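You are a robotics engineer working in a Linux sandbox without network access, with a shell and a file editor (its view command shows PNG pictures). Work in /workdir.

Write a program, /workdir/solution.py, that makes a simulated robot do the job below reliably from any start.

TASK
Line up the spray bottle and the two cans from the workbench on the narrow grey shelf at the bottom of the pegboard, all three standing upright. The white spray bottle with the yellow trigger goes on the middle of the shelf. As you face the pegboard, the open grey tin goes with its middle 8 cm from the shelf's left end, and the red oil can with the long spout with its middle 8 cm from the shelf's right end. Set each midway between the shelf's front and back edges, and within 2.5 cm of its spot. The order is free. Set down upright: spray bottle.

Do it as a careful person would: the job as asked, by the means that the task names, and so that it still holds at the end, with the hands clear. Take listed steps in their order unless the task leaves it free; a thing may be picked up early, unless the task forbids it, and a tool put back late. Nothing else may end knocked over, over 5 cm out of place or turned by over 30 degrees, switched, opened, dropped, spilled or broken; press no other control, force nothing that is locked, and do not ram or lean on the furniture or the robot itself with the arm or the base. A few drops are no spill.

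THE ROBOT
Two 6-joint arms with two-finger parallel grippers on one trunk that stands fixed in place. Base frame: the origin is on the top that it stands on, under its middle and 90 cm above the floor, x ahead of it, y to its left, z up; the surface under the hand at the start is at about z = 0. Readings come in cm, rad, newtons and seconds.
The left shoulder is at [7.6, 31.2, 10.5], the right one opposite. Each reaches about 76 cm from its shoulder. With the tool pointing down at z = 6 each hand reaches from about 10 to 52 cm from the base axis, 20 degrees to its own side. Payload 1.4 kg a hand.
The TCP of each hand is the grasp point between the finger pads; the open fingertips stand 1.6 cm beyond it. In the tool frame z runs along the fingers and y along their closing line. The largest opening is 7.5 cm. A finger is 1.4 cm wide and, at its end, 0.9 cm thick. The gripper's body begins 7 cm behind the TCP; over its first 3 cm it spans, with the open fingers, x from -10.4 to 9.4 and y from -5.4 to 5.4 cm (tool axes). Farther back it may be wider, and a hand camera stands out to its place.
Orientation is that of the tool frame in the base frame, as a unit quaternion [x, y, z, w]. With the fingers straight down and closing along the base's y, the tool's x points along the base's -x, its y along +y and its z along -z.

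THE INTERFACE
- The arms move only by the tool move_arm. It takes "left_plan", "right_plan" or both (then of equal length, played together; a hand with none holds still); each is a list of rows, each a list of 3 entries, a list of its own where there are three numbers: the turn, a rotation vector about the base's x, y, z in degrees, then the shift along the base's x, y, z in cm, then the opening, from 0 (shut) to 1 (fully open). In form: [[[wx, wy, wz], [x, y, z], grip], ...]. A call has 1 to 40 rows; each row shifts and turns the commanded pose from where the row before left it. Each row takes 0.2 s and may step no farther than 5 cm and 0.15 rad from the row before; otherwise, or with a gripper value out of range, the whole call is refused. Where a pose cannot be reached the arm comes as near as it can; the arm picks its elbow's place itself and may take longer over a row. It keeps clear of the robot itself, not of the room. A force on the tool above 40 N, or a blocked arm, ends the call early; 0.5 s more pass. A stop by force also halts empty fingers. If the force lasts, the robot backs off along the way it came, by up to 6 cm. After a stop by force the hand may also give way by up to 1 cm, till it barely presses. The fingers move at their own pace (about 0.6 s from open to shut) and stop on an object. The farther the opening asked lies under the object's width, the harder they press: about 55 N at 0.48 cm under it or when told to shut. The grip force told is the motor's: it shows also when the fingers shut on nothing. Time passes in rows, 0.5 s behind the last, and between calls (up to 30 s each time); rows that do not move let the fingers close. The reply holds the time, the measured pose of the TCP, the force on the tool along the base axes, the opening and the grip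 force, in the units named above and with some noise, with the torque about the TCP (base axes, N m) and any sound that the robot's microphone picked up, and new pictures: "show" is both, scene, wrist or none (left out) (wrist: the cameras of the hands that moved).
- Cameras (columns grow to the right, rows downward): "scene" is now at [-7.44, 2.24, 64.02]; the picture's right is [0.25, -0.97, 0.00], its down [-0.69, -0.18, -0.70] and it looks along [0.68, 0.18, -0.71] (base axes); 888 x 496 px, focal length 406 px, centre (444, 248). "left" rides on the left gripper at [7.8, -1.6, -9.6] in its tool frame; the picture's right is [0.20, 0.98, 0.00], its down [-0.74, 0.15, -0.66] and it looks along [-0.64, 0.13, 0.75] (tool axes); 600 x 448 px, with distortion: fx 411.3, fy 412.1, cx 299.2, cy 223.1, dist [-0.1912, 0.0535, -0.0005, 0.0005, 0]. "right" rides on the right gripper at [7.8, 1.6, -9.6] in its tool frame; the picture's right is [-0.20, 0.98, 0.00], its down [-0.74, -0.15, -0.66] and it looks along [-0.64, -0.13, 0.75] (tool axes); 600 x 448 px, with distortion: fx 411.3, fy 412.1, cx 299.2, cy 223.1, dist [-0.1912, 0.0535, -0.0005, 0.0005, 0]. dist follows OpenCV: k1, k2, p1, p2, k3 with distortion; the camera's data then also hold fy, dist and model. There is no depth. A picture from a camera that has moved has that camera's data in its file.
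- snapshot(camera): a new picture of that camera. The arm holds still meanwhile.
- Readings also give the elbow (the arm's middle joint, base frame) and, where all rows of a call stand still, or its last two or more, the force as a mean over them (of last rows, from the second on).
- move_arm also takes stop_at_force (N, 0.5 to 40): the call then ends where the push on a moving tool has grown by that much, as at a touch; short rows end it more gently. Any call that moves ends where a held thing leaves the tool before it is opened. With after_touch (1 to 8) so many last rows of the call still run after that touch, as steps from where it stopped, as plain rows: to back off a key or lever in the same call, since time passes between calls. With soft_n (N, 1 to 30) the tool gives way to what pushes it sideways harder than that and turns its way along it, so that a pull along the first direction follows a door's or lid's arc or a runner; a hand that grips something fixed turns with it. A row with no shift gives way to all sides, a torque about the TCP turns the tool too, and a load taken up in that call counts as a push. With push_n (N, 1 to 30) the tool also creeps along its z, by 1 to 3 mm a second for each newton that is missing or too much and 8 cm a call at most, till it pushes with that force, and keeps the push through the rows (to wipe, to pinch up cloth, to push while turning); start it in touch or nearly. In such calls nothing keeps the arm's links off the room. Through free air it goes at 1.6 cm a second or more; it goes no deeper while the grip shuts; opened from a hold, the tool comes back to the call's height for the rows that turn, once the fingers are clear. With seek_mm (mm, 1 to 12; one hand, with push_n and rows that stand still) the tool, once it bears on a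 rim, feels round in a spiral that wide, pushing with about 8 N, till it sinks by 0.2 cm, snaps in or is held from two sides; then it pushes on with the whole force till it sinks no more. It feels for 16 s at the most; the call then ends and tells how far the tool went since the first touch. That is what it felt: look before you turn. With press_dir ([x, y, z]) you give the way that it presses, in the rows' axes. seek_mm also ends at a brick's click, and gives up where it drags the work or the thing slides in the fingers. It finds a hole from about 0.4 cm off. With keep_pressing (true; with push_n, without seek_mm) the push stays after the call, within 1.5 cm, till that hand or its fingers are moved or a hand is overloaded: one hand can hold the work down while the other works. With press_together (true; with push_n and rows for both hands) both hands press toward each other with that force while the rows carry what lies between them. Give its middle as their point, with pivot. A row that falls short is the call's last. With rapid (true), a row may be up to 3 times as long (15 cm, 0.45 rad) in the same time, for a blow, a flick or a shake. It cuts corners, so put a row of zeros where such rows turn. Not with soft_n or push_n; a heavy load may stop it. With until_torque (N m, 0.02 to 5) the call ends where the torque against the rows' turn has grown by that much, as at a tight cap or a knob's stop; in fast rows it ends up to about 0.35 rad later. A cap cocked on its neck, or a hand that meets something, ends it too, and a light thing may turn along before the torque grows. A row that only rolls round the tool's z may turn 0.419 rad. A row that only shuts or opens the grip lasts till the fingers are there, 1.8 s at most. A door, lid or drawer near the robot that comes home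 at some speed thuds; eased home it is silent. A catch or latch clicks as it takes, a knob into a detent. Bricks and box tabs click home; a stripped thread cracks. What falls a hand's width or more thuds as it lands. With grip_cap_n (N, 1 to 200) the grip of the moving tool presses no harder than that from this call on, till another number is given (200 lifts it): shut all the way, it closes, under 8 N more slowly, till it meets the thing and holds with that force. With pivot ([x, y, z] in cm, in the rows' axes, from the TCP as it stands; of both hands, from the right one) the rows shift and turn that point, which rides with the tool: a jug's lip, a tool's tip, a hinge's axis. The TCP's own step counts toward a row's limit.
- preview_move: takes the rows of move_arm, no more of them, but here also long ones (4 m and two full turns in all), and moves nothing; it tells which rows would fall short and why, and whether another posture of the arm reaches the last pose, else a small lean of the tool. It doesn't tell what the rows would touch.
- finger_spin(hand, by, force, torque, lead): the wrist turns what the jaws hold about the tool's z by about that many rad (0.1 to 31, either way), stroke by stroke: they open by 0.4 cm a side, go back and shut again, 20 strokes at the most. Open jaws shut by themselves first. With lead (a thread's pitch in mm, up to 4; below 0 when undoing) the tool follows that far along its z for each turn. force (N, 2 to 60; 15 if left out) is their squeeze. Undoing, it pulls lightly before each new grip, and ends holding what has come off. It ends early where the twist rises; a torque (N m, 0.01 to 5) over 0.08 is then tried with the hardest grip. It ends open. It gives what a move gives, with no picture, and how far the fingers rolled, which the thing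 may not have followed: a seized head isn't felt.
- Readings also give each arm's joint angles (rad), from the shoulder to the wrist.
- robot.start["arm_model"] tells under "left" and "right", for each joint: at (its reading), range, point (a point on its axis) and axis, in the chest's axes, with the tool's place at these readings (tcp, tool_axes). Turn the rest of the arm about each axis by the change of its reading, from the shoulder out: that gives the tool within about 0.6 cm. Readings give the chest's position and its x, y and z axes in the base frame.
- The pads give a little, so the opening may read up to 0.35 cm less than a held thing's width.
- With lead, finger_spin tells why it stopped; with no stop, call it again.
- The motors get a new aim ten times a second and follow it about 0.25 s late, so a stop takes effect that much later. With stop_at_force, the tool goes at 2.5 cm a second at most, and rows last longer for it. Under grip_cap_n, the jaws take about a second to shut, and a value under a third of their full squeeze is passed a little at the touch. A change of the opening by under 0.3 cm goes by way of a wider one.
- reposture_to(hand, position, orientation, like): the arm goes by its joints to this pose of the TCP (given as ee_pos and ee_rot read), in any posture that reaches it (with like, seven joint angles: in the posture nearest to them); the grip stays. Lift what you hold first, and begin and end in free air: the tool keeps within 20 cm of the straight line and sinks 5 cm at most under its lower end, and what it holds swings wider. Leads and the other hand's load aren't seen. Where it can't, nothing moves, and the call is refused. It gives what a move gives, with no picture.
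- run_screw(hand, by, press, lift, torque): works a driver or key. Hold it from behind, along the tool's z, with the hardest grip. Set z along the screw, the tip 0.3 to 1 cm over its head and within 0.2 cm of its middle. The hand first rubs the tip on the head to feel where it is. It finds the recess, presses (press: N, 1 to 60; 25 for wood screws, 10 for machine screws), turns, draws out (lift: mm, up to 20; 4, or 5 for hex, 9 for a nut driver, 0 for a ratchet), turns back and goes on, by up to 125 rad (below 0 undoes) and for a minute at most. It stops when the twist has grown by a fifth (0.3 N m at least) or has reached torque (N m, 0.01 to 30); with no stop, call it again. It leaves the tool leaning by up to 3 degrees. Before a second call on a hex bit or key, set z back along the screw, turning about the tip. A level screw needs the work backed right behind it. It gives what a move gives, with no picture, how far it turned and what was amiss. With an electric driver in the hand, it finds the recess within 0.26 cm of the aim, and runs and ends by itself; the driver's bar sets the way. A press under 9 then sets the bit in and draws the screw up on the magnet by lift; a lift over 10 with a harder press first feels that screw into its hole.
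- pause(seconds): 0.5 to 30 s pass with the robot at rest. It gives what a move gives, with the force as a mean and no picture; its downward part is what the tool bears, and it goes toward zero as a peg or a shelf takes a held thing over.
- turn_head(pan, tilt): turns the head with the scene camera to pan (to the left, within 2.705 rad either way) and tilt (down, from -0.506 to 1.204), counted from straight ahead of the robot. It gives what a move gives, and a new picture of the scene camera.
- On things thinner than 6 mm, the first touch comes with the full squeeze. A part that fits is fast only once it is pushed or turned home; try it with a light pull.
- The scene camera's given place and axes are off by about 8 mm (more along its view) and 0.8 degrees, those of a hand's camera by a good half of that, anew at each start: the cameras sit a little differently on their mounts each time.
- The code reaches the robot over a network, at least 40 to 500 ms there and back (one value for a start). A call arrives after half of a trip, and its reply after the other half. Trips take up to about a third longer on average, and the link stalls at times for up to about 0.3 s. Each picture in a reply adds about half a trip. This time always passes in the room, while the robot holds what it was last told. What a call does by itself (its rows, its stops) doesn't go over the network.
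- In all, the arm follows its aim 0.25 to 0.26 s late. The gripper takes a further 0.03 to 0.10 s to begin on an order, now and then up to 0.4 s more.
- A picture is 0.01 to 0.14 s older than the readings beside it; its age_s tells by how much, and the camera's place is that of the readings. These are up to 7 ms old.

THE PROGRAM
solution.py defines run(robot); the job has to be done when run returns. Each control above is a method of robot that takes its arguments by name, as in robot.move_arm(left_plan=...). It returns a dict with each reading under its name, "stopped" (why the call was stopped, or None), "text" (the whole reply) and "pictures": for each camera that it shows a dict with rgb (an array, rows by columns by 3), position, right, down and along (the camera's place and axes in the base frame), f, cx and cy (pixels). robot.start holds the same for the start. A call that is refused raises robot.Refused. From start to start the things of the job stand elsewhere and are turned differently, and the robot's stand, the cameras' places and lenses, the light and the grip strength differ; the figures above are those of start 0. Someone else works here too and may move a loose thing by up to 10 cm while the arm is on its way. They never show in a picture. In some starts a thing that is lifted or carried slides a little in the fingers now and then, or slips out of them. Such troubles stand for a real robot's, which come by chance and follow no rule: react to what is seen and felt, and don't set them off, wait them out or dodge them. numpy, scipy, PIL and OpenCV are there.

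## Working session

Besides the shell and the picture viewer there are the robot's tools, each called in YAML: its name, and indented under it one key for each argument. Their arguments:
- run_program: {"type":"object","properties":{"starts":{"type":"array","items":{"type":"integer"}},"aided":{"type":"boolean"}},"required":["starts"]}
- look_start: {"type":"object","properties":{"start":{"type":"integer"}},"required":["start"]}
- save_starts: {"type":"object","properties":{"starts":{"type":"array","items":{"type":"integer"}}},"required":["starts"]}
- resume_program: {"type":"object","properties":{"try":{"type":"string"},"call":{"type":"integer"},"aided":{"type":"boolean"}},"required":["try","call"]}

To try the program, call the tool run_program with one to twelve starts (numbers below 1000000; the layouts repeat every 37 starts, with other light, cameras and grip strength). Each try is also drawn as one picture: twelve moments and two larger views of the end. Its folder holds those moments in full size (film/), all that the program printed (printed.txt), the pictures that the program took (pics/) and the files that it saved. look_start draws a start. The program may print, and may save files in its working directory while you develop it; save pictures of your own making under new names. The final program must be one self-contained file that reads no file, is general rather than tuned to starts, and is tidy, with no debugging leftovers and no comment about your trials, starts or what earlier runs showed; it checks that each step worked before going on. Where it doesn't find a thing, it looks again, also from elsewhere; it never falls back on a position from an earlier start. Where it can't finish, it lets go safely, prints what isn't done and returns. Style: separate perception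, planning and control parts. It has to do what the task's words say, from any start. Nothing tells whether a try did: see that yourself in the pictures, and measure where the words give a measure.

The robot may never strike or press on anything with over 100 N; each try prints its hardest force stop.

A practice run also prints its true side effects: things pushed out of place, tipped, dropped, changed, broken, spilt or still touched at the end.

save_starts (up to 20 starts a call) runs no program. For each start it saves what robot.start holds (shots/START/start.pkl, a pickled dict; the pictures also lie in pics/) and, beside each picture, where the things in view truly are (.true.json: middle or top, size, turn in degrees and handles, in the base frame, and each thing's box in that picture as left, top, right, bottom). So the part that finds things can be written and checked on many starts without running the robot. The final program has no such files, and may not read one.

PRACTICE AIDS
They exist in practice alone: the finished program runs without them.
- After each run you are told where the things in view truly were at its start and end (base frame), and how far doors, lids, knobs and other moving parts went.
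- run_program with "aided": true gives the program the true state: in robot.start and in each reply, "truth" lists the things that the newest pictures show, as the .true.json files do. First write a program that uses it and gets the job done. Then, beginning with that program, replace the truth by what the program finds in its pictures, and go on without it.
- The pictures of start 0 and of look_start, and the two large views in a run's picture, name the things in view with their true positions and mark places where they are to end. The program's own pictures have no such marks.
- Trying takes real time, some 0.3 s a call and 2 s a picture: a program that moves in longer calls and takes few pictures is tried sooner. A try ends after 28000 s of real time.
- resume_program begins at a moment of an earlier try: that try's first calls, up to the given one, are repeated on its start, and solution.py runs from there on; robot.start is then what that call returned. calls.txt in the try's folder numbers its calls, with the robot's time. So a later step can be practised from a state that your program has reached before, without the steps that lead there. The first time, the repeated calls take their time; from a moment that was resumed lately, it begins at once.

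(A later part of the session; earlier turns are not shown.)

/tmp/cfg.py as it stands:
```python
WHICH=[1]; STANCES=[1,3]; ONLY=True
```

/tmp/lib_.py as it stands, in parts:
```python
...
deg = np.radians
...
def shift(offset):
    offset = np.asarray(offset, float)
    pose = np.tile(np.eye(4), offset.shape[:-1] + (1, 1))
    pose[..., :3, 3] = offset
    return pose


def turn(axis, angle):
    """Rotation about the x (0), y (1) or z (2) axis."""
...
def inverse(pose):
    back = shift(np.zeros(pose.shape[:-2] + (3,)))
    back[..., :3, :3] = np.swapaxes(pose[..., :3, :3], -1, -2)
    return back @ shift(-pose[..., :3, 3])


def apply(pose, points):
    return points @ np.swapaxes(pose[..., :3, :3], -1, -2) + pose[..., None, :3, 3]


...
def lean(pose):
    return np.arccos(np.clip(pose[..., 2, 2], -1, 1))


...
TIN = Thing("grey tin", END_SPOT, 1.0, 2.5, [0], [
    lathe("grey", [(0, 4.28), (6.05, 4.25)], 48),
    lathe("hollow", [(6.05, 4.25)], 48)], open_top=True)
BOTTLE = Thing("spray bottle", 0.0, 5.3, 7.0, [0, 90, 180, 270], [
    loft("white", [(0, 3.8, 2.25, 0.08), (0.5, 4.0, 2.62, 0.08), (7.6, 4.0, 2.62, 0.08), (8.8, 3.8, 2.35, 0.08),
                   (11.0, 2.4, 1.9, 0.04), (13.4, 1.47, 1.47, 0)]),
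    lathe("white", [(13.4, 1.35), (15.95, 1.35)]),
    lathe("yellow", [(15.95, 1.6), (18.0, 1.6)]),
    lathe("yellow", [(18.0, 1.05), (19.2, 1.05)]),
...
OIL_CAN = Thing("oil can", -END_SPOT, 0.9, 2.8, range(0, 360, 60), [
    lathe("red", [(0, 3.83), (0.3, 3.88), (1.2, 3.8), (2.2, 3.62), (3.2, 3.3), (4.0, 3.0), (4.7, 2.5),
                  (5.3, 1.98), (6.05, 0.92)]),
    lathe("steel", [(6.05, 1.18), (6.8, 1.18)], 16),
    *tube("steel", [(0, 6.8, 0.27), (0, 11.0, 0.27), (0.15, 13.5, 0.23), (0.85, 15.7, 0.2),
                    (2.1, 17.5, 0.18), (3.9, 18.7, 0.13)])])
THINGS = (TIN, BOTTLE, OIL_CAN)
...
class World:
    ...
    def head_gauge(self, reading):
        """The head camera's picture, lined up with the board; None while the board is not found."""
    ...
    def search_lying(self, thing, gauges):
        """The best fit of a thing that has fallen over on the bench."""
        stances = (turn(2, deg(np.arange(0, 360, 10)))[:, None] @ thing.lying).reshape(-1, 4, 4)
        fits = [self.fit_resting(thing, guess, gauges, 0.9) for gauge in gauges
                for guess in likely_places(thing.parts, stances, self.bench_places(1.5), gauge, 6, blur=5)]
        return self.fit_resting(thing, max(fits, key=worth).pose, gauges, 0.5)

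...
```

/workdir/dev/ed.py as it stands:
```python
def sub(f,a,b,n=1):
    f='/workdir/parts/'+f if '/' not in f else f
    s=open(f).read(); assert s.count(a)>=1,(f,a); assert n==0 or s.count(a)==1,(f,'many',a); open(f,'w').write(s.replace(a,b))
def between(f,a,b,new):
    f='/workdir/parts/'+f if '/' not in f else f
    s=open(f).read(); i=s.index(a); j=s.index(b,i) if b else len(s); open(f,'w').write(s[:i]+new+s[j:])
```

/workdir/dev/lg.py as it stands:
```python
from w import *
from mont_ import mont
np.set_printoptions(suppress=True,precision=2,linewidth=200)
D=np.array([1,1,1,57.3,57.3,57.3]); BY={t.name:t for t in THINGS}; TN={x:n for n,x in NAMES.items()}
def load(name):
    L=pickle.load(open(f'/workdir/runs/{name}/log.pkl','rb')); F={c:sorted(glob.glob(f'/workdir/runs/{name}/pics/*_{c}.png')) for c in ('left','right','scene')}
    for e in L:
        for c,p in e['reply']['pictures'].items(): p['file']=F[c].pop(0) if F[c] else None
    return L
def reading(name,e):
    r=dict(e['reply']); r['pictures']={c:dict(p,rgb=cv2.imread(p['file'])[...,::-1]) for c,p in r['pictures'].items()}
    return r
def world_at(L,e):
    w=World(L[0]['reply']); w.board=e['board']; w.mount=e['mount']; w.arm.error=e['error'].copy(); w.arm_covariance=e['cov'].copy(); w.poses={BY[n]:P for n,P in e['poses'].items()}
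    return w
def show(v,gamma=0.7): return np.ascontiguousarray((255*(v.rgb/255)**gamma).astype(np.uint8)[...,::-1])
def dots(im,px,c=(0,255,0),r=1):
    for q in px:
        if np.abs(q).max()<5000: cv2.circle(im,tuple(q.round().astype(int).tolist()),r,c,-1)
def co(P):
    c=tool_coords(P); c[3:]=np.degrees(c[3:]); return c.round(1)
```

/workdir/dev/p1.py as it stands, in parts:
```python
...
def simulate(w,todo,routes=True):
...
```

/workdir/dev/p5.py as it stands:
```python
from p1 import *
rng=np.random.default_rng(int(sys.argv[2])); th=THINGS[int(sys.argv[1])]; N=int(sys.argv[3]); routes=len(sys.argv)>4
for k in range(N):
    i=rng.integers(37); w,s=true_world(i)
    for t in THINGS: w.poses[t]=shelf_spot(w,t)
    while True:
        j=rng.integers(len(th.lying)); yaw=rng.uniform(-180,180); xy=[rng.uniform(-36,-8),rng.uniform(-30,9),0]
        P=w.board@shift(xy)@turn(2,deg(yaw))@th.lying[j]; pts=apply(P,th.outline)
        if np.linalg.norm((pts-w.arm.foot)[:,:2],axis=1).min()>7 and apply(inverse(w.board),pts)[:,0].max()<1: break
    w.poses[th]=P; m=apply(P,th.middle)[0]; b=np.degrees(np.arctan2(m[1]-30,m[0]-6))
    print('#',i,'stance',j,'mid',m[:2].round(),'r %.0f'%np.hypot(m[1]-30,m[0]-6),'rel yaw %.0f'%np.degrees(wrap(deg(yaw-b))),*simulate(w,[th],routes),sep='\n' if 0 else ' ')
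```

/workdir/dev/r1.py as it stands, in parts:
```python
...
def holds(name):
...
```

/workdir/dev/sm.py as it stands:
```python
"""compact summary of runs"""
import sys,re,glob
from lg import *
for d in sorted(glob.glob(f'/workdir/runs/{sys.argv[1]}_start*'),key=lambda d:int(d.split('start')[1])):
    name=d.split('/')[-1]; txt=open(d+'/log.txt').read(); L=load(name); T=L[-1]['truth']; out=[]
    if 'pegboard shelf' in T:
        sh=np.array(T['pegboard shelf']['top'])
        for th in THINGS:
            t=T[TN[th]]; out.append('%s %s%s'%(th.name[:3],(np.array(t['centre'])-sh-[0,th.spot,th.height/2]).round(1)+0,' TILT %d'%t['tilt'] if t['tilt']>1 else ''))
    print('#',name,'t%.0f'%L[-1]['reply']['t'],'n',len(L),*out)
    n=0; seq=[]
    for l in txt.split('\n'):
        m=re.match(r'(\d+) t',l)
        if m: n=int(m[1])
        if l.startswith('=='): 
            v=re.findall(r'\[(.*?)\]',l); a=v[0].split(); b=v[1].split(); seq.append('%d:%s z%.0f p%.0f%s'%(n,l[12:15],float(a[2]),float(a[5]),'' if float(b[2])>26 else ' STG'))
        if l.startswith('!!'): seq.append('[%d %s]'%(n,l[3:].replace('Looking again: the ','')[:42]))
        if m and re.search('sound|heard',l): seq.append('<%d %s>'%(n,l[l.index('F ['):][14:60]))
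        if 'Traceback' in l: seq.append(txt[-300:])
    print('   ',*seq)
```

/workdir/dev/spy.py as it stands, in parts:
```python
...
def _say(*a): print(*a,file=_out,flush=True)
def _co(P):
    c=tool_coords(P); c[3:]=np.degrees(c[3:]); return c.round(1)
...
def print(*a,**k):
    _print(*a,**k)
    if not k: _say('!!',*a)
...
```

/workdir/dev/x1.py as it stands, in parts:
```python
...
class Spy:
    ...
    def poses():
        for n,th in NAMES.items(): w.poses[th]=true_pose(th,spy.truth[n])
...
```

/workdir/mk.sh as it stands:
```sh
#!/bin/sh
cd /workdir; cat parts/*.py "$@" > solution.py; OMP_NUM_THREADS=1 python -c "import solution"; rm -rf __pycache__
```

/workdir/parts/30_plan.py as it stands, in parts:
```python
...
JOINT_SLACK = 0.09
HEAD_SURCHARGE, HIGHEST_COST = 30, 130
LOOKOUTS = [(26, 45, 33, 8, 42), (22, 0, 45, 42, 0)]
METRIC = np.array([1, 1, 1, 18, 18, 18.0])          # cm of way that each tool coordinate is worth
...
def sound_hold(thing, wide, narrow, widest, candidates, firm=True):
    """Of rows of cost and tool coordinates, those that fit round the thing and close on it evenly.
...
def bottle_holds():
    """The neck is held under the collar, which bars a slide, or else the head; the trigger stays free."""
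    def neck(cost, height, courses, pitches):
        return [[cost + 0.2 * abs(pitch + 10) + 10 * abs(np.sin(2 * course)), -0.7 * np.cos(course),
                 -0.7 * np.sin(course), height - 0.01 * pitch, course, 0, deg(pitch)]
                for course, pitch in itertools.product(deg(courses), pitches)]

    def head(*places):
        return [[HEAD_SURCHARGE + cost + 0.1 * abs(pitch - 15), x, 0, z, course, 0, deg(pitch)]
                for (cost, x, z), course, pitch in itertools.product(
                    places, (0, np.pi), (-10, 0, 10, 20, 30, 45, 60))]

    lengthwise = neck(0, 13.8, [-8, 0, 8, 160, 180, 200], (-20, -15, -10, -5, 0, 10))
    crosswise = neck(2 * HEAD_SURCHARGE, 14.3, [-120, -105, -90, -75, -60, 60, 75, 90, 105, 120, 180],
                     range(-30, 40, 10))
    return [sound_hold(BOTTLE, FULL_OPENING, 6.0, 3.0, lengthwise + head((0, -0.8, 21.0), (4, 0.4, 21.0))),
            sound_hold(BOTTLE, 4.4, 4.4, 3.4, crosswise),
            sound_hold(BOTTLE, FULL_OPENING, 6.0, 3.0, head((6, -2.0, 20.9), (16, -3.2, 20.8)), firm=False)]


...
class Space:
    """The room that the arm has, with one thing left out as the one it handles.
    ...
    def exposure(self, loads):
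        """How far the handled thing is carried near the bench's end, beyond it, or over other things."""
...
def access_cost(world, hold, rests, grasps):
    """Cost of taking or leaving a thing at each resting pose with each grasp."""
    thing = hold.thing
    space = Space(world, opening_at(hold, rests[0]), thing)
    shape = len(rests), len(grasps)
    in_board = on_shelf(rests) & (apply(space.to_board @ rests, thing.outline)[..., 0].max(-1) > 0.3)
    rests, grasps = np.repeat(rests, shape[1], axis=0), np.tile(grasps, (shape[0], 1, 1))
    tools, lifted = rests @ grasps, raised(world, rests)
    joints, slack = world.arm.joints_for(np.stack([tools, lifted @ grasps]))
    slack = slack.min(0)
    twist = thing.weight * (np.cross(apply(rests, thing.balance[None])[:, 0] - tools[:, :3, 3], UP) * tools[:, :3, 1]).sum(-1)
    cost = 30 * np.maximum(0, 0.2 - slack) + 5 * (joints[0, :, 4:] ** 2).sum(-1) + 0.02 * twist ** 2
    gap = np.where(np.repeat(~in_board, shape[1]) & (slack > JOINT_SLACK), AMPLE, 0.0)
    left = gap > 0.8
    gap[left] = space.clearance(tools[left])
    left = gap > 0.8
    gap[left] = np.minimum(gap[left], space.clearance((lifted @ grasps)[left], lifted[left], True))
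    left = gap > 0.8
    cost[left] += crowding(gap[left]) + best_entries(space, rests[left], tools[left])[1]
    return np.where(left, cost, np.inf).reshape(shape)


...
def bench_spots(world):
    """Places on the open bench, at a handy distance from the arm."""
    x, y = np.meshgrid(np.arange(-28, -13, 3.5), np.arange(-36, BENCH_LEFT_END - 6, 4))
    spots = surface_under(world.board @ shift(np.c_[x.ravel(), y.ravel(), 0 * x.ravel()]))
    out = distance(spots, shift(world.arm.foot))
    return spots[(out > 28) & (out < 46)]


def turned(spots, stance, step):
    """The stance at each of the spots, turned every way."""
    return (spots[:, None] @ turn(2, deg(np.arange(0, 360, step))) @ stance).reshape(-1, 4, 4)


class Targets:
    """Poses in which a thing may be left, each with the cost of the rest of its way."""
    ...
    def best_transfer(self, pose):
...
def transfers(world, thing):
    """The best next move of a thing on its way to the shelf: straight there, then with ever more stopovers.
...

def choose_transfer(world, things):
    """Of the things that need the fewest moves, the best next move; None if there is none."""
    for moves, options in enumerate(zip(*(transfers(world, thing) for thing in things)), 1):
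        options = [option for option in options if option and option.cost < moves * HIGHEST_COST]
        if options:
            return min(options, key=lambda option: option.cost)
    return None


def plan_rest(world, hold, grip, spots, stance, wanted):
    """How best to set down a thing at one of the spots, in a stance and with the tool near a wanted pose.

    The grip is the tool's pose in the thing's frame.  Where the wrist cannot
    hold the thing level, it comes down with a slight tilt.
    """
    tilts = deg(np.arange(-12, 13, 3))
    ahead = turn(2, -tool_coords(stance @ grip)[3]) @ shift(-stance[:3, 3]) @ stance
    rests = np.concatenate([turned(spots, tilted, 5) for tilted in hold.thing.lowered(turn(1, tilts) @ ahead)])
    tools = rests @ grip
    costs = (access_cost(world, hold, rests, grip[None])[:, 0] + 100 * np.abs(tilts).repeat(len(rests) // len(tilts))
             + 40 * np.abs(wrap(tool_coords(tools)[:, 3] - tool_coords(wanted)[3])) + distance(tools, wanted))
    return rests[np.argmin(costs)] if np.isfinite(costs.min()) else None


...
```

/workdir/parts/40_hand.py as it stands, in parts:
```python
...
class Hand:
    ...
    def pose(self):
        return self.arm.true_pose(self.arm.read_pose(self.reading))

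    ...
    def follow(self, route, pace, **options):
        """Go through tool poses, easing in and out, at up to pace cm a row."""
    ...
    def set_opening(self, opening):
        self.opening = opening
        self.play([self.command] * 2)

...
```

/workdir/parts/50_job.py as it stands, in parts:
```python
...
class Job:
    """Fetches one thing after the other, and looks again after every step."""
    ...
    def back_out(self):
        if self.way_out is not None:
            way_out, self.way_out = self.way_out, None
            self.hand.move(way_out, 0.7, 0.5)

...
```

```bash
cd /workdir/dev && cat > /tmp/e.py <<'EOF'
from ed import *
f='30_plan.py'
sub(f,'HEAD_SURCHARGE, HIGHEST_COST = 30, 130\n','''HEAD_SURCHARGE = 30
COST_LIMITS = 130, 170, 450     # what a way may cost, by the most moves that were thought of
SAFE_TWIST = 40.0               # N cm that the fingers hold about their closing line
''')
between(f,'    twist = thing.weight','    gap = np.where(np.repeat','''    lever = apply(rests, thing.balance[None])[:, 0] - tools[:, :3, 3]
    twist = thing.weight * np.abs(np.cross(lever, tools[:, :3, 1])[:, 2])
    rolled_over = np.maximum(0, tools[:, 2, 0]) ** 2 + tools[:, 2, 1] ** 2
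    cost = (30 * np.maximum(0, 0.2 - slack) + 5 * (joints[0, :, 4:] ** 2).sum(-1)
            + 3 * np.maximum(0, twist - SAFE_TWIST) + 100 * rolled_over)
''')
between(f,'def choose_transfer(','def plan_rest(','''def choose_transfer(world, things):
    """The best next move of any of the things; stopovers are thought of only where they are needed."""
    options = []
    for limit, *more in zip(COST_LIMITS, *(transfers(world, thing) for thing in things)):
        options += filter(None, more)
        if any(option.cost < limit for option in options):
            return min(options, key=lambda option: option.cost)
    return None


''')
sub(f,'neck(2 * HEAD_SURCHARGE, 14.3','neck(HEAD_SURCHARGE + 20, 14.3')
sub(f,'sound_hold(BOTTLE, 4.4, 4.4, 3.4, crosswise)','sound_hold(BOTTLE, 4.4, 4.4, 3.4, crosswise, firm=False)')
EOF
PYTHONPATH=. python /tmp/e.py && (OMP_NUM_THREADS=1 python p1.py | grep -A1 "STG\|STUCK" | sed 's/  */ /g' > /tmp/a.txt &  OMP_NUM_THREADS=1 timeout 550 python p5.py 1 1 24 r | sed 's/ spr/\n      /g;s/  */ /g' | sed 's/\[[^]]*\]\[/[/' | grep -v '^ h0 [456]. 0s .* 47\. '| cut -c1-130; wait; cat /tmp/a.txt | grep "STG\|STUCK")
```

```text
# 17 stance 2 mid [21. 34.] r 15 rel yaw 147 STUCK ['spray bottle'] 3s
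# 9 stance 1 mid [40. 8.] r 40 rel yaw 5 STUCK ['spray bottle'] 2s
# 23 stance 2 mid [43. 28.] r 37 rel yaw -167 
 STG h0 270 3s [10. 0. 35.][ 40. 25. 21. 120. 0. 120.] | n35 3.2 | n73 1.8 | n47 2.2 4s 
# 30 stance 1 mid [25. 20.] r 22 rel yaw 132 
 LIE h1 202 2s [-76. 0. 90.][22. 2. 3. 30. 0. 90.] | n43 3.2 | n39 2.5 | n53 3.5 1s 
 STG h1 127 1s [-150. 0. 90.][ 35. -3. 14. -90. 0. -0.] | n70 4.0 | n42 2.5 | n53 5.0 2s 
# 36 stance 0 mid [22. 12.] r 24 rel yaw 12 
 h0 4 0s [-35. 0. 80.][ 47. 32. 40. -0. 0. -10.] | n42 3.8 | n45 2.8 | n26 3.4 0s
# 0 stance 3 mid [30. 35.] r 25 rel yaw -91 
 LIE h1 216 2s [-79. -0. 70.][ 30. 8. 3. -60. -0. 70.] | n38 1.9 | n27 1.7 | n44 4.2 1s 
 STG h1 123 1s [-60. -0. 90.][31. 3. 14. -0. 0. -0.] | n48 2.3 | n43 2.5 | n44 3.1 1s 
# 27 stance 3 mid [32. 13.] r 31 rel yaw 115 
 LIE h1 209 2s [-99. 0. 90.][22. 2. 3. 30. 0. 90.] | n56 1.7 | n44 2.5 | n53 3.5 1s 
 STG h1 128 1s [-150. -0. 90.][31. 4. 14. -0. 0. -0.] | n70 4.0 | n58 2.5 | n45 4.1 1s 
# 26 stance 0 mid [31. 17.] r 29 rel yaw -163 
 STG h0 276 4s [-11. -0. 30.][ 38. 18. 21. -150. 0. 120.] | n43 2.0 | n89 0.9 | n68 2.7 4s 
# 15 stance 2 mid [39. 43.] r 35 rel yaw 78 
 h0 48 0s [ 98. -20. 65.][ 52. 37. 40. 10. 0. -20.] | n29 3.4 | n50 2.4 | n28 3.3 1s
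# 15 stance 0 mid [35. 9.] r 35 rel yaw 46 
 h0 7 0s [10. 0. 80.][ 52. 37. 40. -0. 0. -10.] | n41 3.5 | n51 2.8 | n27 3.6 1s
# 16 stance 2 mid [38. 7.] r 40 rel yaw 162 
 LIE h1 196 4s [-53. 0. 65.][31. -2. 6. 30. 0. 65.] | n48 1.7 | n34 1.6 | n49 4.2 1s 
 h0 34 0s [-150. -0. 75.][ 52. 27. 40. 30. 0. -10.] | n70 2.8 | n70 2.6 | n32 3.0 1s
# 12 stance 3 mid [36. 36.] r 31 rel yaw -9 
 LIE h1 193 2s [ 3. -0. 60.][ 35. 14. 3. -60. -0. 60.] | n27 2.8 | n32 2.5 | n38 3.9 1s 
 STG h1 127 1s [-60. -0. 90.][36. 5. 14. -0. 0. -0.] | n46 2.5 | n40 2.5 | n40 5.0 1s 
# 2 stance 0 mid [41. 28.] r 35 rel yaw 119 
 h0 159 1s [115. 0. 90.][52. 27. 47. -0. 0. -0.] | n38 2.7 | n64 1.8 | n37 2.4 1s
# 32 stance 0 mid [27. 0.] r 37 rel yaw 164 
 STG h2 268 4s [-71. -0. 30.][ 28. 3. 21. -180. 0. 120.] | n50 1.4 | n67 2.5 | n77 2.8 5s 
# 8 stance 3 mid [41. 10.] r 40 rel yaw 159 STUCK ['spray bottle'] 3s
# 22 stance 1 mid [35. 25.] r 29 rel yaw -168 
 STG h1 205 3s [ 3. -0. 60.][ 38. 32. 14. 120. 0. 150.] | n30 3.1 | n62 0.9 | n67 4.0 1s 
# 15 stance 3 mid [28. 32.] r 22 rel yaw -84 
 STG h1 128 1s [-79. -0. 90.][43. 40. 14. 60. 0. -0.] | n42 3.5 | n62 0.9 | n22 5.2 1s 
# 31 stance 3 mid [26. 26.] r 20 rel yaw 179 STUCK ['spray bottle'] 2s
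# 12 stance 3 mid [38. 8.] r 39 rel yaw 7 
 STG h1 126 1s [-28. -0. 90.][36. 1. 14. -0. 0. -0.] | n55 1.9 | n34 2.5 | n43 5.0 1s 
# 18 stance 2 mid [45. 32.] r 39 rel yaw 149 
 STG h0 276 5s [-29. 0. 35.][ 41. 15. 21. -150. 0. 120.] | n27 4.2 | n78 1.6 | n72 2.2 4s 
# 2 stance 2 mid [43. 5.] r 45 rel yaw -58 
 h0 32 0s [-90. 20. 70.][ 52. 27. 40. -25. 0. -15.] | n54 3.5 | n57 1.9 | n32 4.1 1s
# 32 stance 3 mid [45. 3.] r 47 rel yaw -123 
 STG h1 211 2s [23. 0. 60.][ 36. 7. 14. -150. 0. 150.] | n47 3.2 | n72 1.8 | n83 3.2 1s 
# 5 stance 1 mid [41. -1.] r 47 rel yaw -24 
 LIE h1 210 3s [-66. 0. 70.][ 31. -1. 3. -60. 0. 70.] | n65 1.0 | n16 2.1 | n46 3.2 1s 
 STG h1 118 1s [-60. 0. 90.][ 37. -1. 14. -90. 0. -0.] | n52 3.5 | n37 2.5 | n49 4.9 0s 
# 20 stance 1 mid [29. 13.] r 28 rel yaw -142 
 LIE h1 199 2s [ 2. 0. 90.][27. 5. 3. 30. 0. 90.] | n38 4.0 | n15 2.5 | n45 3.7 1s 
 STG h1 129 1s [-150. 0. 90.][ 37. -0. 14. -90. 0. -0.] | n67 4.0 | n45 2.5 | n49 5.0 1s 
 spr STG h0 92 1s [-0.8 21. -0. 45. ][-0. 0. 45.][ 31. 14. 21. -30. 0. 45.]
 spr STG h2 123 1s [ -3.2 20.8 -0. -10. ][ -0. 0. -10.][ 41. 12. 21. -30. 0. -10.]
 spr STG h0 93 1s [-0.8 21. -0. 45. ][-0. 0. 45.][ 31. 16. 21. -30. 0. 45.]
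 spr STG h2 96 1s [ -2. 20.9 -0. -10. ][ -0. 0. -10.][ 37. 12. 21. -30. 0. -10.]
 spr STG h0 103 1s [ 0.4 21. -0. 45. ][-0. 0. 45.][ 32. 14. 21. -30. 0. 45.]
 spr STG h2 97 1s [ -2. 20.9 -0. -10. ][ -0. 0. -10.][ 38. 8. 21. -30. 0. -10.]
 spr STG h2 94 1s [ -2. 20.9 -0. -10. ][ -0. 0. -10.][ 38. 8. 21. -30. 0. -10.]
 spr STG h2 107 1s [ -3.2 20.8 -0. -10. ][ -0. 0. -10.][ 36. 12. 21. -30. 0. -10.]
 spr STG h0 82 1s [-0.8 21. -0. 45. ][-0. 0. 45.][33. 41. 21. 30. 0. 45.]
```

```bash
cd /workdir/dev && cat > tip.py <<'EOF'

# ---- dev: lay a thing on its side first
_choose2=choose_transfer; _T={'done':False}
def choose_transfer(w,things):
    if _T['done']:
        things=[t for t in things if t is _T['th']]
        if not things and _T['th'] in w.poses: raise SystemExit
        return _choose2(w,things)
    _T['done']=True; rng=_T['rng']=np.random.default_rng(int(abs(w.poses[TIN][0,3])*1000)); th=_T['th']=THINGS[rng.choice(WHICH)]
    for _ in range(30):
        st=np.eye(4) if th is BOTTLE else th.lying[rng.integers(len(th.lying))]; sp=bench_spots(w); stops=turned(sp,st,30); stops=stops[rng.permutation(len(stops))[:40]]
        if th is BOTTLE:
            _T['dir']=rng.choice([90,-90,90,-90,0,180]); ends=stops@turn(2,deg(_T['dir']))
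            far=apply(ends,np.array([[26.,0,0],[14,0,0]])); ok=(apply(inverse(w.board),far[:,0])[:,1]<12)&(apply(inverse(w.board),far[:,0])[:,0]<-3)&(np.linalg.norm(far[:,0]-w.arm.foot,axis=1)>11)
            for o in (TIN,OIL_CAN): ok&=np.linalg.norm(far-w.poses[o][:3,3],axis=2).min(1)>13
            stops=stops[ok]
            if not len(stops): continue
        t=Targets(w,th,stops,3*Space(w,0,th).exposure(stops)+rng.uniform(0,40,len(stops))); t.holds=t.holds[::2]; p=t.best_transfer(w.poses[th])
        if p and p.cost<200: break
    _say('== transfer',p.thing.name,'cost %.0f'%p.cost,_co(w.poses[p.thing]@p.grasp),'->',_co(p.target@p.grasp)); return p
_rel=Job.release
def _release(self):
    if _T.get('forgot'): return _rel(self)
    _T['forgot']=True; th=self.transfer.thing
    if th is BOTTLE:
        P=self.world.poses[th]; F=P@turn(2,deg(_T['dir']))@shift([2.3 if _T['dir']%180 else 3.8,0,0]); T=self.hand.pose
        try: self.hand.follow([shift([0,0,.3])@F@turn(1,deg(a))@inverse(F)@T for a in np.linspace(2,26 if _T['dir']%180 else 34,8)],0.8)
        except Mishap: pass
        self.hand.set_opening(7.5); self.grip=None; self.way_out=self.hand.pose@shift([0,0,-5])
    else: _rel(self)
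    self.back_out(); del self.world.poses[th]
Job.release=_release
MOST_MISHAPS=4
_run2=run
def run(robot):
    try: _run2(robot)
    except SystemExit: pass
EOF
echo 'WHICH=[1]' > /tmp/cfg.py; ../mk.sh dev/spy.py dev/tip.py /tmp/cfg.py; cat > p6.py <<'EOF'
from lg import *
from p1 import simulate
for name,n in (('016_start29',144),('016_start32',147),('017_start32',-1)):
    L=load(name); e=[x for x in L if x['n']>=n and 'scene' in x['reply']['pictures']][0 if n>0 else -1]; r=reading(name,e); w=world_at(load('016_start32') if n<0 else L,e); g=w.head_gauge(r); w.poses.pop(BOTTLE,None)
    f=w.search_lying(BOTTLE,[g]); w.poses[BOTTLE]=f.pose
    print(name,f[1:],apply(f.pose,[[-.8,0,11.15]]),np.degrees(lean(f.pose)),e['truth']['degreaser spray bottle']['centre'],*simulate(w,[BOTTLE]),sep='\n')
EOF
OMP_NUM_THREADS=1 python p6.py
```

```text
016_start29
(np.float64(0.6546486836275102), np.float64(1.0))
[[31.7 39.   2.5]]
94.06675063488413
[32.1, 40.9, 1.8]
 spr STG h1 134 1s [-0.  14.3 90.  -0. ][90.  2. 94.][39. 22. 14. 30.  0. -0.] | n32 4.0 | n47 2.5 | n29 3.7 1s
 spr   h0 58 0s [-0.8 21.  -0.  -0. ][-60.   0.  -0.][52. 26. 47. -0.  0. -0.] | n36 3.4 | n33 2.9 | n37 2.4 1s
016_start32
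(np.float64(0.784234160429779), np.float64(0.9999999999999998))
[[14.7 16.3  4.1]]
85.26697678338068
[15.0, 16.1, 4.1]
 spr   h0 28 0s [  0.7  13.9 180.  -10. ][-162.    0.   75.][ 52.  27.  40.  31.   0. -10.] | n73 2.7 | n76 2.6 | n32 2.9 1sTraceback (most recent call last):
  File "/workdir/dev/p6.py", line 4, in <module>
    L=load(name); e=[x for x in L if x['n']>=n and 'scene' in x['reply']['pictures']][0 if n>0 else -1]; r=reading(name,e); w=world_at(load('016_start32') if n<0 else L,e); g=w.head_gauge(r); w.poses.pop(BOTTLE,None)
  File "/workdir/dev/lg.py", line 6, in load
    L=pickle.load(open(f'/workdir/runs/{name}/log.pkl','rb')); F={c:sorted(glob.glob(f'/workdir/runs/{name}/pics/*_{c}.png')) for c in ('left','right','scene')}
                  ~~~~^^^^^^^^^^^^^^^^^^^^^^^^^^^^^^^^^^^^^^
FileNotFoundError: [Errno 2] No such file or directory: '/workdir/runs/017_start32/log.pkl'
```

run_program:
  starts: [1,4,8,10,12,19]
  aided: true

```text
start 1: the program ran to its end; ended at 511 s after 161 calls; force stops 0; side effects: spray tipped; picture: runs/019_start1/film.png
truly, at the start (base frame, cm): degreaser spray bottle middle [31.9, 17.1, 11.2], turned 0.0 degrees; pegboard shelf top [47.7, 32.0, 25.8], turned -90.0 degrees; nut tin middle [44.0, 29.2, 3.0], turned 88.0 degrees; oil can middle [49.3, 7.3, 9.4], turned 174.0 degrees; bench scale middle [42.3, -35.0, 0.9], turned -90.0 degrees; clogged sanding disc middle [25.0, -19.5, 0.1], turned -60.0 degrees; bench scale tare button middle [33.7, -40.5, 1.9], slid to -0.0 (shut 0.0, open 0.2); degreaser spray bottle trigger middle [28.8, 17.1, 18.0], turned to -0.0 degrees (shut 0.0, open 20.0); ink pad lid middle [31.6, -53.9, 0.2], turned to 180.0 degrees (shut 0.0, open 180.0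); ink pad middle [31.6, -61.0, 0.7], turned 0.0 degrees; blue backing pad middle [42.3, -32.0, 55.0], turned 30.0 degrees
truly, at the end (base frame, cm): degreaser spray bottle middle [14.2, 9.5, 2.3], turned -82.0 degrees; pegboard shelf top [47.7, 32.0, 25.8], turned -90.0 degrees; nut tin middle [44.0, 29.2, 3.0], turned 88.0 degrees; oil can middle [49.3, 7.3, 9.4], turned 174.0 degrees; bench scale middle [42.3, -35.0, 0.9], turned -90.0 degrees; clogged sanding disc middle [25.0, -19.5, 0.1], turned -60.0 degrees; bench scale tare button middle [33.7, -40.5, 1.9], slid to -0.0 (shut 0.0, open 0.2); spanner middle [50.8, 15.6, 57.2], turned 168.0 degrees; masking tape middle [50.2, 63.8, 61.8], turned 79.0 degrees
truly, parts that move: bench scale tare button slides from 0 (shut) to 2 (open) mm: -0 at the start, -0 to -0 on the way, -0 at the end; degreaser spray bottle trigger turns from 0 (shut) to 20 (open) degrees: -0 at the start, -0 to -0 on the way, -0 at the end; ink pad lid turns from 0 (shut) to 180 (open) degrees: 180 at the start, 180 to 180 on the way, 180 at the end; socket switch turns from -7 (shut) to 7 (open) degrees: -7 at the start, -7 to -7 on the way, -7 at the end
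Looking again: a move ended early (stopped in row 1 (left hand): the held thing left the tool; the commanded pose is now the measured one).
Looking again: the spray bottle is not in the fingers.
Looking again: the spray bottle is not where it was thought to be.
Looking again: what is left is out of sight or out of reach.
Not done: the grey tin does not stand on its spot.
Not done: the spray bottle does not stand on its spot.
Not done: the oil can does not stand on its spot.

start 4: the program ran to its end; ended at 399 s after 154 calls; force stops 0; side effects: none; picture: runs/019_start4/film.png
truly, at the start (base frame, cm): degreaser spray bottle middle [40.2, 18.2, 11.2], turned 0.0 degrees; pegboard shelf top [52.7, 27.0, 25.8], turned -90.0 degrees; nut tin middle [38.1, 29.1, 3.0], turned 172.0 degrees; oil can middle [46.2, 7.3, 9.4], turned -74.0 degrees; degreaser spray bottle trigger middle [37.1, 18.2, 18.0], turned to -0.0 degrees (shut 0.0, open 20.0); clogged sanding disc middle [30.0, -24.5, 0.1], turned -60.0 degrees; bench scale middle [47.3, -40.0, 0.9], turned -90.0 degrees; bench scale tare button middle [38.7, -45.5, 1.9], slid to -0.0 (shut 0.0, open 0.2); socket switch middle [58.4, -45.5, 18.7], turned to -7.0 degrees (shut -7.0, open 7.0)
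truly, at the end (base frame, cm): degreaser spray bottle middle [52.4, 27.2, 37.0], turned -1.0 degrees; pegboard shelf top [52.7, 27.0, 25.8], turned -90.0 degrees; nut tin middle [38.1, 29.1, 3.0], turned 172.0 degrees; oil can middle [46.2, 7.3, 9.4], turned -74.0 degrees; clogged sanding disc middle [30.0, -24.5, 0.1], turned -60.0 degrees; bench scale middle [47.3, -40.0, 0.9], turned -90.0 degrees; bench scale tare button middle [38.7, -45.5, 1.9], slid to -0.0 (shut 0.0, open 0.2); socket switch middle [58.4, -45.5, 18.7], turned to -7.0 degrees (shut -7.0, open 7.0); degreaser spray bottle trigger middle [49.3, 27.2, 43.8], turned to -0.0 degrees (shut 0.0, open 20.0); masking tape middle [55.2, 58.8, 61.8], turned 79.0 degrees
truly, parts that move: degreaser spray bottle trigger turns from 0 (shut) to 20 (open) degrees: -0 at the start, -0 to -0 on the way, -0 at the end; bench scale tare button slides from 0 (shut) to 2 (open) mm: -0 at the start, -0 to -0 on the way, -0 at the end; socket switch turns from -7 (shut) to 7 (open) degrees: -7 at the start, -7 to -7 on the way, -7 at the end; ink pad lid turns from 0 (shut) to 180 (open) degrees: 180 at the start, 180 to 180 on the way, 180 at the end; second socket switch turns from -7 (shut) to 7 (open) degrees: 7 at the start, 7 to 7 on the way, 7 at the end

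start 8: the program ran to its end; ended at 326 s after 124 calls; force stops 0; side effects: spray tipped; picture: runs/019_start8/film.png
truly, at the start (base frame, cm): degreaser spray bottle middle [36.2, 15.5, 11.2], turned 0.0 degrees; pegboard shelf top [47.7, 22.0, 25.8], turned -90.0 degrees; nut tin middle [35.5, 28.6, 3.0], turned 3.0 degrees; oil can middle [25.6, -6.8, 9.4], turned 171.0 degrees; clogged sanding disc middle [25.0, -29.5, 0.1], turned -60.0 degrees; bench scale middle [42.3, -45.0, 0.9], turned -90.0 degrees; bench scale tare button middle [33.7, -50.5, 1.9], slid to -0.0 (shut 0.0, open 0.2); degreaser spray bottle trigger middle [33.1, 15.5, 18.0], turned to -0.0 degrees (shut 0.0, open 20.0); ink pad lid middle [31.6, -63.9, 0.2], turned to 180.0 degrees (shut 0.0, open 180.0); blue backing pad middle [42.3, -42.0, 55.0], turned 30.0 degrees
truly, at the end (base frame, cm): degreaser spray bottle middle [21.9, 10.9, 2.2], turned -67.0 degrees; pegboard shelf top [47.7, 22.0, 25.8], turned -90.0 degrees; nut tin middle [35.5, 28.6, 3.0], turned 3.0 degrees; oil can middle [25.6, -6.8, 9.4], turned 171.0 degrees; clogged sanding disc middle [25.0, -29.5, 0.1], turned -60.0 degrees; bench scale middle [42.3, -45.0, 0.9], turned -90.0 degrees; bench scale tare button middle [33.7, -50.5, 1.9], slid to -0.0 (shut 0.0, open 0.2); ink pad lid middle [31.6, -63.9, 0.2], turned to 180.0 degrees (shut 0.0, open 180.0); masking tape middle [50.2, 53.8, 61.8], turned 79.0 degrees
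truly, parts that move: bench scale tare button slides from 0 (shut) to 2 (open) mm: -0 at the start, -0 to -0 on the way, -0 at the end; degreaser spray bottle trigger turns from 0 (shut) to 20 (open) degrees: -0 at the start, -0 to -0 on the way, -0 at the end; ink pad lid turns from 0 (shut) to 180 (open) degrees: 180 at the start, 180 to 180 on the way, 180 at the end; socket switch turns from -7 (shut) to 7 (open) degrees: -7 at the start, -7 to -7 on the way, -7 at the end; second socket switch turns from -7 (shut) to 7 (open) degrees: 7 at the start, 7 to 7 on the way, 7 at the end
Looking again: a move ended early (stopped in row 3 (left hand): the held thing left the tool; the commanded pose is now the measured one).
Looking again: the spray bottle has slid in the fingers.
Looking again: a move ended early (stopped in row 10 (left hand): the held thing left the tool; the commanded pose is now the measured one).
Looking again: the spray bottle is not in the fingers.
Not done: the grey tin does not stand on its spot.
Not done: the spray bottle does not stand on its spot.
Not done: the oil can does not stand on its spot.

start 10: the program ran to its end; ended at 173 s after 74 calls; force stops 1, the hardest at 53 N; side effects: spray tipped; spray was dropped, not set down; picture: runs/019_start10/film.png
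truly, at the start (base frame, cm): degreaser spray bottle middle [36.8, 14.0, 11.2], turned 0.0 degrees; pegboard shelf top [47.7, 27.0, 25.8], turned -90.0 degrees; nut tin middle [36.4, 30.8, 3.0], turned 92.0 degrees; oil can middle [27.6, -5.3, 9.4], turned -177.0 degrees; clogged sanding disc middle [25.0, -24.5, 0.1], turned -60.0 degrees; bench scale middle [42.3, -40.0, 0.9], turned -90.0 degrees; bench scale tare button middle [33.7, -45.5, 1.9], slid to -0.0 (shut 0.0, open 0.2); degreaser spray bottle trigger middle [33.7, 14.0, 18.0], turned to -0.0 degrees (shut 0.0, open 20.0); ink pad lid middle [31.6, -58.9, 0.2], turned to 180.0 degrees (shut 0.0, open 180.0)
truly, at the end (base frame, cm): degreaser spray bottle middle [38.7, 9.5, 4.9], turned 124.0 degrees; pegboard shelf top [47.7, 27.0, 25.8], turned -90.0 degrees; nut tin middle [36.4, 30.8, 3.0], turned 92.0 degrees; oil can middle [27.6, -5.3, 9.4], turned -177.0 degrees; clogged sanding disc middle [25.0, -24.5, 0.1], turned -60.0 degrees; bench scale middle [42.3, -40.0, 0.9], turned -90.0 degrees; degreaser spray bottle trigger middle [42.5, 3.9, 7.9], turned to -0.0 degrees (shut 0.0, open 20.0); bench scale tare button middle [33.7, -45.5, 1.9], slid to -0.0 (shut 0.0, open 0.2); masking tape middle [50.2, 58.8, 61.8], turned 79.0 degrees; ink pad lid middle [31.6, -58.9, 0.2], turned to 180.0 degrees (shut 0.0, open 180.0); blue backing pad middle [42.3, -37.0, 55.0], turned 30.0 degrees
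truly, parts that move: bench scale tare button slides from 0 (shut) to 2 (open) mm: -0 at the start, -0 to -0 on the way, -0 at the end; degreaser spray bottle trigger turns from 0 (shut) to 20 (open) degrees: -0 at the start, -0 to -0 on the way, -0 at the end; ink pad lid turns from 0 (shut) to 180 (open) degrees: 180 at the start, 180 to 180 on the way, 180 at the end
Looking again: a move ended early (stopped in row 1 (left hand): the force on the tool passed its limit at 53 N (the readings are from after the stop); the commanded pose is now the measured one).
Looking again: the spray bottle is not where it was thought to be.
Looking again: what is left is out of sight or out of reach.
Looking again: what is left is out of sight or out of reach.
Looking again: what is left is out of sight or out of reach.
Not done: the grey tin does not stand on its spot.
Not done: the spray bottle does not stand on its spot.
Not done: the oil can does not stand on its spot.

start 12: the program ran to its end; ended at 172 s after 78 calls; force stops 0; side effects: spray tipped; picture: runs/019_start12/film.png
truly, at the start (base frame, cm): degreaser spray bottle middle [44.8, 29.9, 11.2], turned 0.0 degrees; pegboard shelf top [52.7, 37.0, 25.8], turned -90.0 degrees; nut tin middle [44.1, 41.2, 3.0], turned 86.0 degrees; oil can middle [38.1, 14.9, 9.4], turned -107.0 degrees; bench scale tare button middle [38.7, -35.5, 1.9], slid to -0.0 (shut 0.0, open 0.2); bench scale middle [47.3, -30.0, 0.9], turned -90.0 degrees; clogged sanding disc middle [30.0, -14.5, 0.1], turned -60.0 degrees; ink pad lid middle [36.6, -48.9, 0.2], turned to 180.0 degrees (shut 0.0, open 180.0); ink pad middle [36.6, -56.0, 0.7], turned 0.0 degrees; degreaser spray bottle trigger middle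 [41.7, 29.9, 18.0], turned to -0.0 degrees (shut 0.0, open 20.0); measuring jug middle [47.8, -69.0, 7.3], turned -120.0 degrees
truly, at the end (base frame, cm): degreaser spray bottle middle [25.5, 28.3, 2.3], turned 54.0 degrees; pegboard shelf top [52.7, 37.0, 25.8], turned -90.0 degrees; nut tin middle [45.7, 39.3, 3.0], turned -171.0 degrees; oil can middle [38.1, 14.9, 9.4], turned -107.0 degrees; bench scale tare button middle [38.7, -35.5, 1.9], slid to -0.0 (shut 0.0, open 0.2); bench scale middle [47.3, -30.0, 0.9], turned -90.0 degrees; socket switch middle [58.4, -35.5, 18.7], turned to -7.0 degrees (shut -7.0, open 7.0); clogged sanding disc middle [30.0, -14.5, 0.1], turned -60.0 degrees; ink pad lid middle [36.6, -48.9, 0.2], turned to 180.0 degrees (shut 0.0, open 180.0); ink pad middle [36.6, -56.0, 0.7], turned 0.0 degrees; spanner middle [55.8, 20.6, 57.2], turned 168.0 degrees; measuring jug middle [47.8, -69.0, 7.3], turned -120.0 degrees; degreaser spray bottle trigger middle [29.1, 21.8, 1.8], turned to -0.0 degrees (shut 0.0, open 20.0); blue backing pad middle [47.3, -27.0, 55.0], turned 30.0 degrees; masking tape middle [55.2, 68.8, 61.8], turned 79.0 degrees
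truly, parts that move: bench scale tare button slides from 0 (shut) to 2 (open) mm: -0 at the start, -0 to -0 on the way, -0 at the end; ink pad lid turns from 0 (shut) to 180 (open) degrees: 180 at the start, 180 to 180 on the way, 180 at the end; degreaser spray bottle trigger turns from 0 (shut) to 20 (open) degrees: -0 at the start, -0 to -0 on the way, -0 at the end; socket switch turns from -7 (shut) to 7 (open) degrees: -7 at the start, -7 to -7 on the way, -7 at the end
Looking again: a move ended early (stopped in row 2 (left hand): the held thing left the tool; the commanded pose is now the measured one).
Looking again: the spray bottle is not in the fingers.
Looking again: the spray bottle is not where it was thought to be.
Looking again: a move ended early (the arm fell short).
Stopped: the grey tin is not where it was thought to be.
Not done: the grey tin does not stand on its spot.
Not done: the spray bottle does not stand on its spot.
Not done: the oil can does not stand on its spot.

start 19: the program ran to its end; ended at 286 s after 123 calls; force stops 0; side effects: spray tipped; picture: runs/019_start19/film.png
truly, at the start (base frame, cm): degreaser spray bottle middle [31.6, 20.1, 11.2], turned 0.0 degrees; pegboard shelf top [52.7, 22.0, 25.8], turned -90.0 degrees; nut tin middle [47.0, 26.9, 3.0], turned 98.0 degrees; oil can middle [46.4, 2.5, 9.4], turned 167.0 degrees; degreaser spray bottle trigger middle [28.5, 20.1, 18.0], turned to -0.0 degrees (shut 0.0, open 20.0); clogged sanding disc middle [30.0, -29.5, 0.1], turned -60.0 degrees; bench scale middle [47.3, -45.0, 0.9], turned -90.0 degrees
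truly, at the end (base frame, cm): degreaser spray bottle middle [27.7, -4.2, 2.2], turned 22.0 degrees; pegboard shelf top [52.7, 22.0, 25.8], turned -90.0 degrees; nut tin middle [47.0, 26.9, 3.0], turned 98.0 degrees; oil can middle [46.4, 2.5, 9.4], turned 167.0 degrees; clogged sanding disc middle [30.0, -29.5, 0.1], turned -60.0 degrees; bench scale middle [47.3, -45.0, 0.9], turned -90.0 degrees; degreaser spray bottle trigger middle [27.4, -11.6, 1.6], turned to -0.0 degrees (shut 0.0, open 20.0); spanner middle [55.8, 5.6, 57.2], turned 168.0 degrees; masking tape middle [55.2, 53.8, 61.8], turned 79.0 degrees
truly, parts that move: degreaser spray bottle trigger turns from 0 (shut) to 20 (open) degrees: -0 at the start, -0 to -0 on the way, -0 at the end; ink pad lid turns from 0 (shut) to 180 (open) degrees: 180 at the start, 180 to 180 on the way, 180 at the end; bench scale tare button slides from 0 (shut) to 2 (open) mm: -0 at the start, -0 to -0 on the way, -0 at the end; socket switch turns from -7 (shut) to 7 (open) degrees: -7 at the start, -7 to -7 on the way, -7 at the end
Looking again: a move ended early (the arm fell short).
Looking again: the spray bottle is not where it was thought to be.
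Looking again: the spray bottle has slid in the fingers.
Looking again: a move ended early (stopped in row 9 (left hand): the held thing left the tool; the commanded pose is now the measured one).
Not done: the grey tin does not stand on its spot.
Not done: the spray bottle does not stand on its spot.
Not done: the oil can does not stand on its spot.
```

```bash
cd /workdir/dev && python sm.py 019 | sed 's/\[[0-9]* Not done[^]]*\]//g'; for r in 1 8 12 19; do echo "--- $r"; grep "==\|search " ../runs/019_start$r/log.txt | grep -v "gre\|oil" | cut -c1-150 | sed 's/  */ /g' | head -12; done
```

```text
# 019_start1 t511 n 162 gre [ -3.7 -18.8 -25.8] spr [-33.5 -22.5 -34.6] TILT 95 oil [  1.6  -8.7 -25.8]
    7:spr z21 p30 STG 47:spr z3 p94 STG 100:spr z21 p10 <123 ]  heard: thud> [124 Looking again: a move ended early (stopped] [125 spray bottle is not in the fingers.] [127 spray bottle is not where it was thought t] [143 Looking again: what is left is out of sigh]   
# 019_start4 t399 n 155 gre [-14.6 -13.9 -25.8] spr [-0.3  0.2  0.1] oil [ -6.5  -3.7 -25.8]
    7:spr z21 p30 STG 48:spr z3 p93 STG 103:spr z21 p-0
# 019_start8 t326 n 125 gre [-12.2  -9.4 -25.8] spr [-25.8 -11.1 -34.7] TILT 95 oil [-22.1 -12.8 -25.8]
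    7:spr z21 p45 STG 54:spr z3 p88 STG [72 Looking again: a move ended early (stopped] 84:spr z3 p87 STG [110 spray bottle has slid in the fingers.] [114 Looking again: a move ended early (stopped] [115 spray bottle is not in the fingers.]   
# 019_start10 t173 n 75 gre [-11.3 -12.2 -25.8] spr [ -9.  -17.5 -32. ] TILT 90 oil [-20.1 -16.3 -25.8]
    7:spr z21 p30 STG [42 Looking again: a move ended early (stopped] [62 spray bottle is not where it was thought t] [68 Looking again: what is left is out of sigh] [70 Looking again: what is left is out of sigh] [72 Looking again: what is left is out of sigh]   
# 019_start12 t172 n 79 gre [ -7.  -13.7 -25.8] spr [-27.2  -8.7 -34.6] TILT 95 oil [-14.6  -6.1 -25.8]
    9:spr z21 p30 STG [29 Looking again: a move ended early (stopped] [30 spray bottle is not in the fingers.] [33 spray bottle is not where it was thought t] 35:spr z21 p-0 [70 Looking again: a move ended early (the arm] <77 ]  heard: thud, thud> [78 Stopped: the grey tin is not where it was ]   
# 019_start19 t286 n 124 gre [ -5.7 -11.1 -25.8] spr [-25.  -26.2 -34.7] TILT 95 oil [ -6.3  -3.5 -25.8]
    19:spr z21 p45 STG [50 Looking again: a move ended early (the arm] [53 spray bottle is not where it was thought t] 73:spr z3 p74 STG [97 spray bottle has slid in the fingers.] [99 Looking again: a move ended early (stopped]   
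--- 1
 search spr q0.83 s1.00 err [ 0.18 0.1 -0.06] tilt 0.0/0 yaw -0 true [31.9, 17.1, 11.2] 3.0s
== transfer spray bottle cost 47 [31.9 17. 21. -0.5 0. 30. ] -> [ 34.3 16.3 21. -30. 0. 30. ]
 search spr q0.83 s0.16 err [ 5.6 1.32 -0.06] tilt 0.0/0 yaw 171 true [31.9, 17.1, 11.2] 0.9s
 search spr q0.93 s0.99 err [-0.04 -0. 0.3 ] tilt 93.5/95 yaw -0 true [25.6, 5.0, 2.2] 47.6s
== transfer spray bottle cost 128 [ 23.2 2.3 3. -145. 0.1 93.5] -> [ 31.4 4.6 14.3 -90. 0. -0. ]
== transfer spray bottle cost 49 [31.1 3.7 21. 0.5 0. 10. ] -> [46.9 31.8 46.8 -0.1 0. 10. ]
 search spr q0.56 s0.10 err [ 0.39 0.96 -0.06] tilt 0.0/0 yaw -25 true [31.1, 3.9, 11.2] 1.3s
 search spr q0.99 s0.14 err [ 0.32 0.06 -0.06] tilt 0.0/0 yaw -2 true [31.1, 3.9, 11.2] 1.4s
 search spr q0.81 s0.37 err [-1.32 -1.3 1.85] tilt 85.1/95 yaw 169 true [14.2, 9.5, 2.3] 22.8s
 search spr q0.80 s0.36 err [-1.33 -1.31 1.85] tilt 85.1/95 yaw 169 true [14.2, 9.5, 2.3] 20.7s
 search spr q0.81 s0.36 err [-1.33 -1.29 1.85] tilt 85.0/95 yaw 169 true [14.2, 9.5, 2.3] 19.0s
 search spr q0.85 s0.33 err [0.04 0.07 0.33] tilt 91.8/95 yaw -1 true [14.2, 9.5, 2.3] 19.7s
--- 8
 search spr q0.78 s1.00 err [ 0.32 0.07 -0.06] tilt 0.0/0 yaw 0 true [36.2, 15.5, 11.2] 2.8s
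== transfer spray bottle cost 57 [36.5 15.6 21. 0.2 0. 45. ] -> [ 24.7 6.9 21. -90. 0. 45. ]
 search spr q0.91 s0.91 err [ 0.02 -0.14 0.36] tilt 91.7/95 yaw 0 true [10.2, 10.7, 2.2] 42.3s
== transfer spray bottle cost 213 [ 6.9 10.7 3.2 -15.6 0.5 88.3] -> [25.5 8.5 3.3 30. 0. 90. ]
 search spr q0.51 s0.06 err [-0.1 -0.56 8.94] tilt 0.0/95 yaw -78 true [10.2, 10.7, 2.2] 1.9s
== transfer spray bottle cost 215 [ 7.2 10.8 3. -16.5 0.6 87. ] -> [25.5 8.5 3.3 30. 0. 90. ]
 search spr q0.97 s0.04 err [0.08 0.39 8.94] tilt 0.0/95 yaw -76 true [10.5, 10.6, 2.2] 1.4s
 search spr q0.89 s1.00 err [-0.02 -0.07 0.3 ] tilt 93.3/95 yaw 0 true [21.9, 10.9, 2.2] 20.7s
--- 12
 search spr q0.82 s1.00 err [ 0.24 0.16 -0.06] tilt 0.0/0 yaw -0 true [44.8, 29.9, 11.2] 2.1s
== transfer spray bottle cost 56 [44.6 30.9 21. -0.2 0. 30. ] -> [ 32. 6.3 21. -30. 0. 30. ]
 search spr q0.80 s1.00 err [ 0.19 0.12 -0.06] tilt 0.0/0 yaw 0 true [35.4, 29.8, 11.2] 6.6s
== transfer spray bottle cost 41 [35.1 30.8 21. 0.3 0. -0. ] -> [51.6 37.9 46.8 -0.1 0. -0. ]
 search spr q0.00 s0.00 err [-47.92 -37.79 -23.96] tilt 0.0/47 yaw 68 true [47.6, 36.9, 35.1] 0.3s
 search spr q0.89 s1.00 err [-0.23 0.09 0.39] tilt 90.8/95 yaw -3 true [25.5, 28.3, 2.3] 24.1s
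--- 19
 search spr q0.84 s1.00 err [ 0.2 0.16 -0.06] tilt 0.0/0 yaw -0 true [31.6, 20.1, 11.2] 2.4s
== transfer spray bottle cost 49 [33.2 19.8 21. -0.4 0. 45. ] -> [ 31. 10.5 21. -90. 0. 45. ]
 search spr q0.91 s0.74 err [-0.2 0.33 0.33] tilt 92.2/95 yaw -1 true [23.0, -6.0, 2.2] 23.2s
== transfer spray bottle cost 184 [ 25.4 -9.5 2.8 -84.2 -0.2 74.4] -> [ 32.7 -1.2 3.3 -60. 0. 70. ]
 search spr q0.00 s0.00 err [-29.86 4.62 8.94] tilt 0.0/95 yaw -22 true [27.7, -4.2, 2.2] 1.1s
 search spr q0.00 s0.00 err [-29.86 4.62 8.94] tilt 0.0/95 yaw -22 true [27.7, -4.2, 2.2] 1.0s
 search spr q0.00 s0.00 err [-29.86 4.62 8.94] tilt 0.0/95 yaw -22 true [27.7, -4.2, 2.2] 1.4s
 search spr q0.00 s0.00 err [-29.86 4.62 8.94] tilt 0.0/95 yaw -22 true [27.7, -4.2, 2.2] 0.6s
 search spr q0.00 s0.00 err [-29.86 4.62 8.94] tilt 0.0/95 yaw -22 true [27.7, -4.2, 2.2] 0.7s
 search spr q0.00 s0.00 err [-29.86 4.62 8.94] tilt 0.0/95 yaw -22 true [27.7, -4.2, 2.2] 0.6s
 search spr q0.00 s0.00 err [-29.86 4.62 8.94] tilt 0.0/95 yaw -22 true [27.7, -4.2, 2.2] 0.6s
 search spr q0.00 s0.00 err [-29.86 4.62 8.94] tilt 0.0/95 yaw -22 true [27.7, -4.2, 2.2] 0.7s
```

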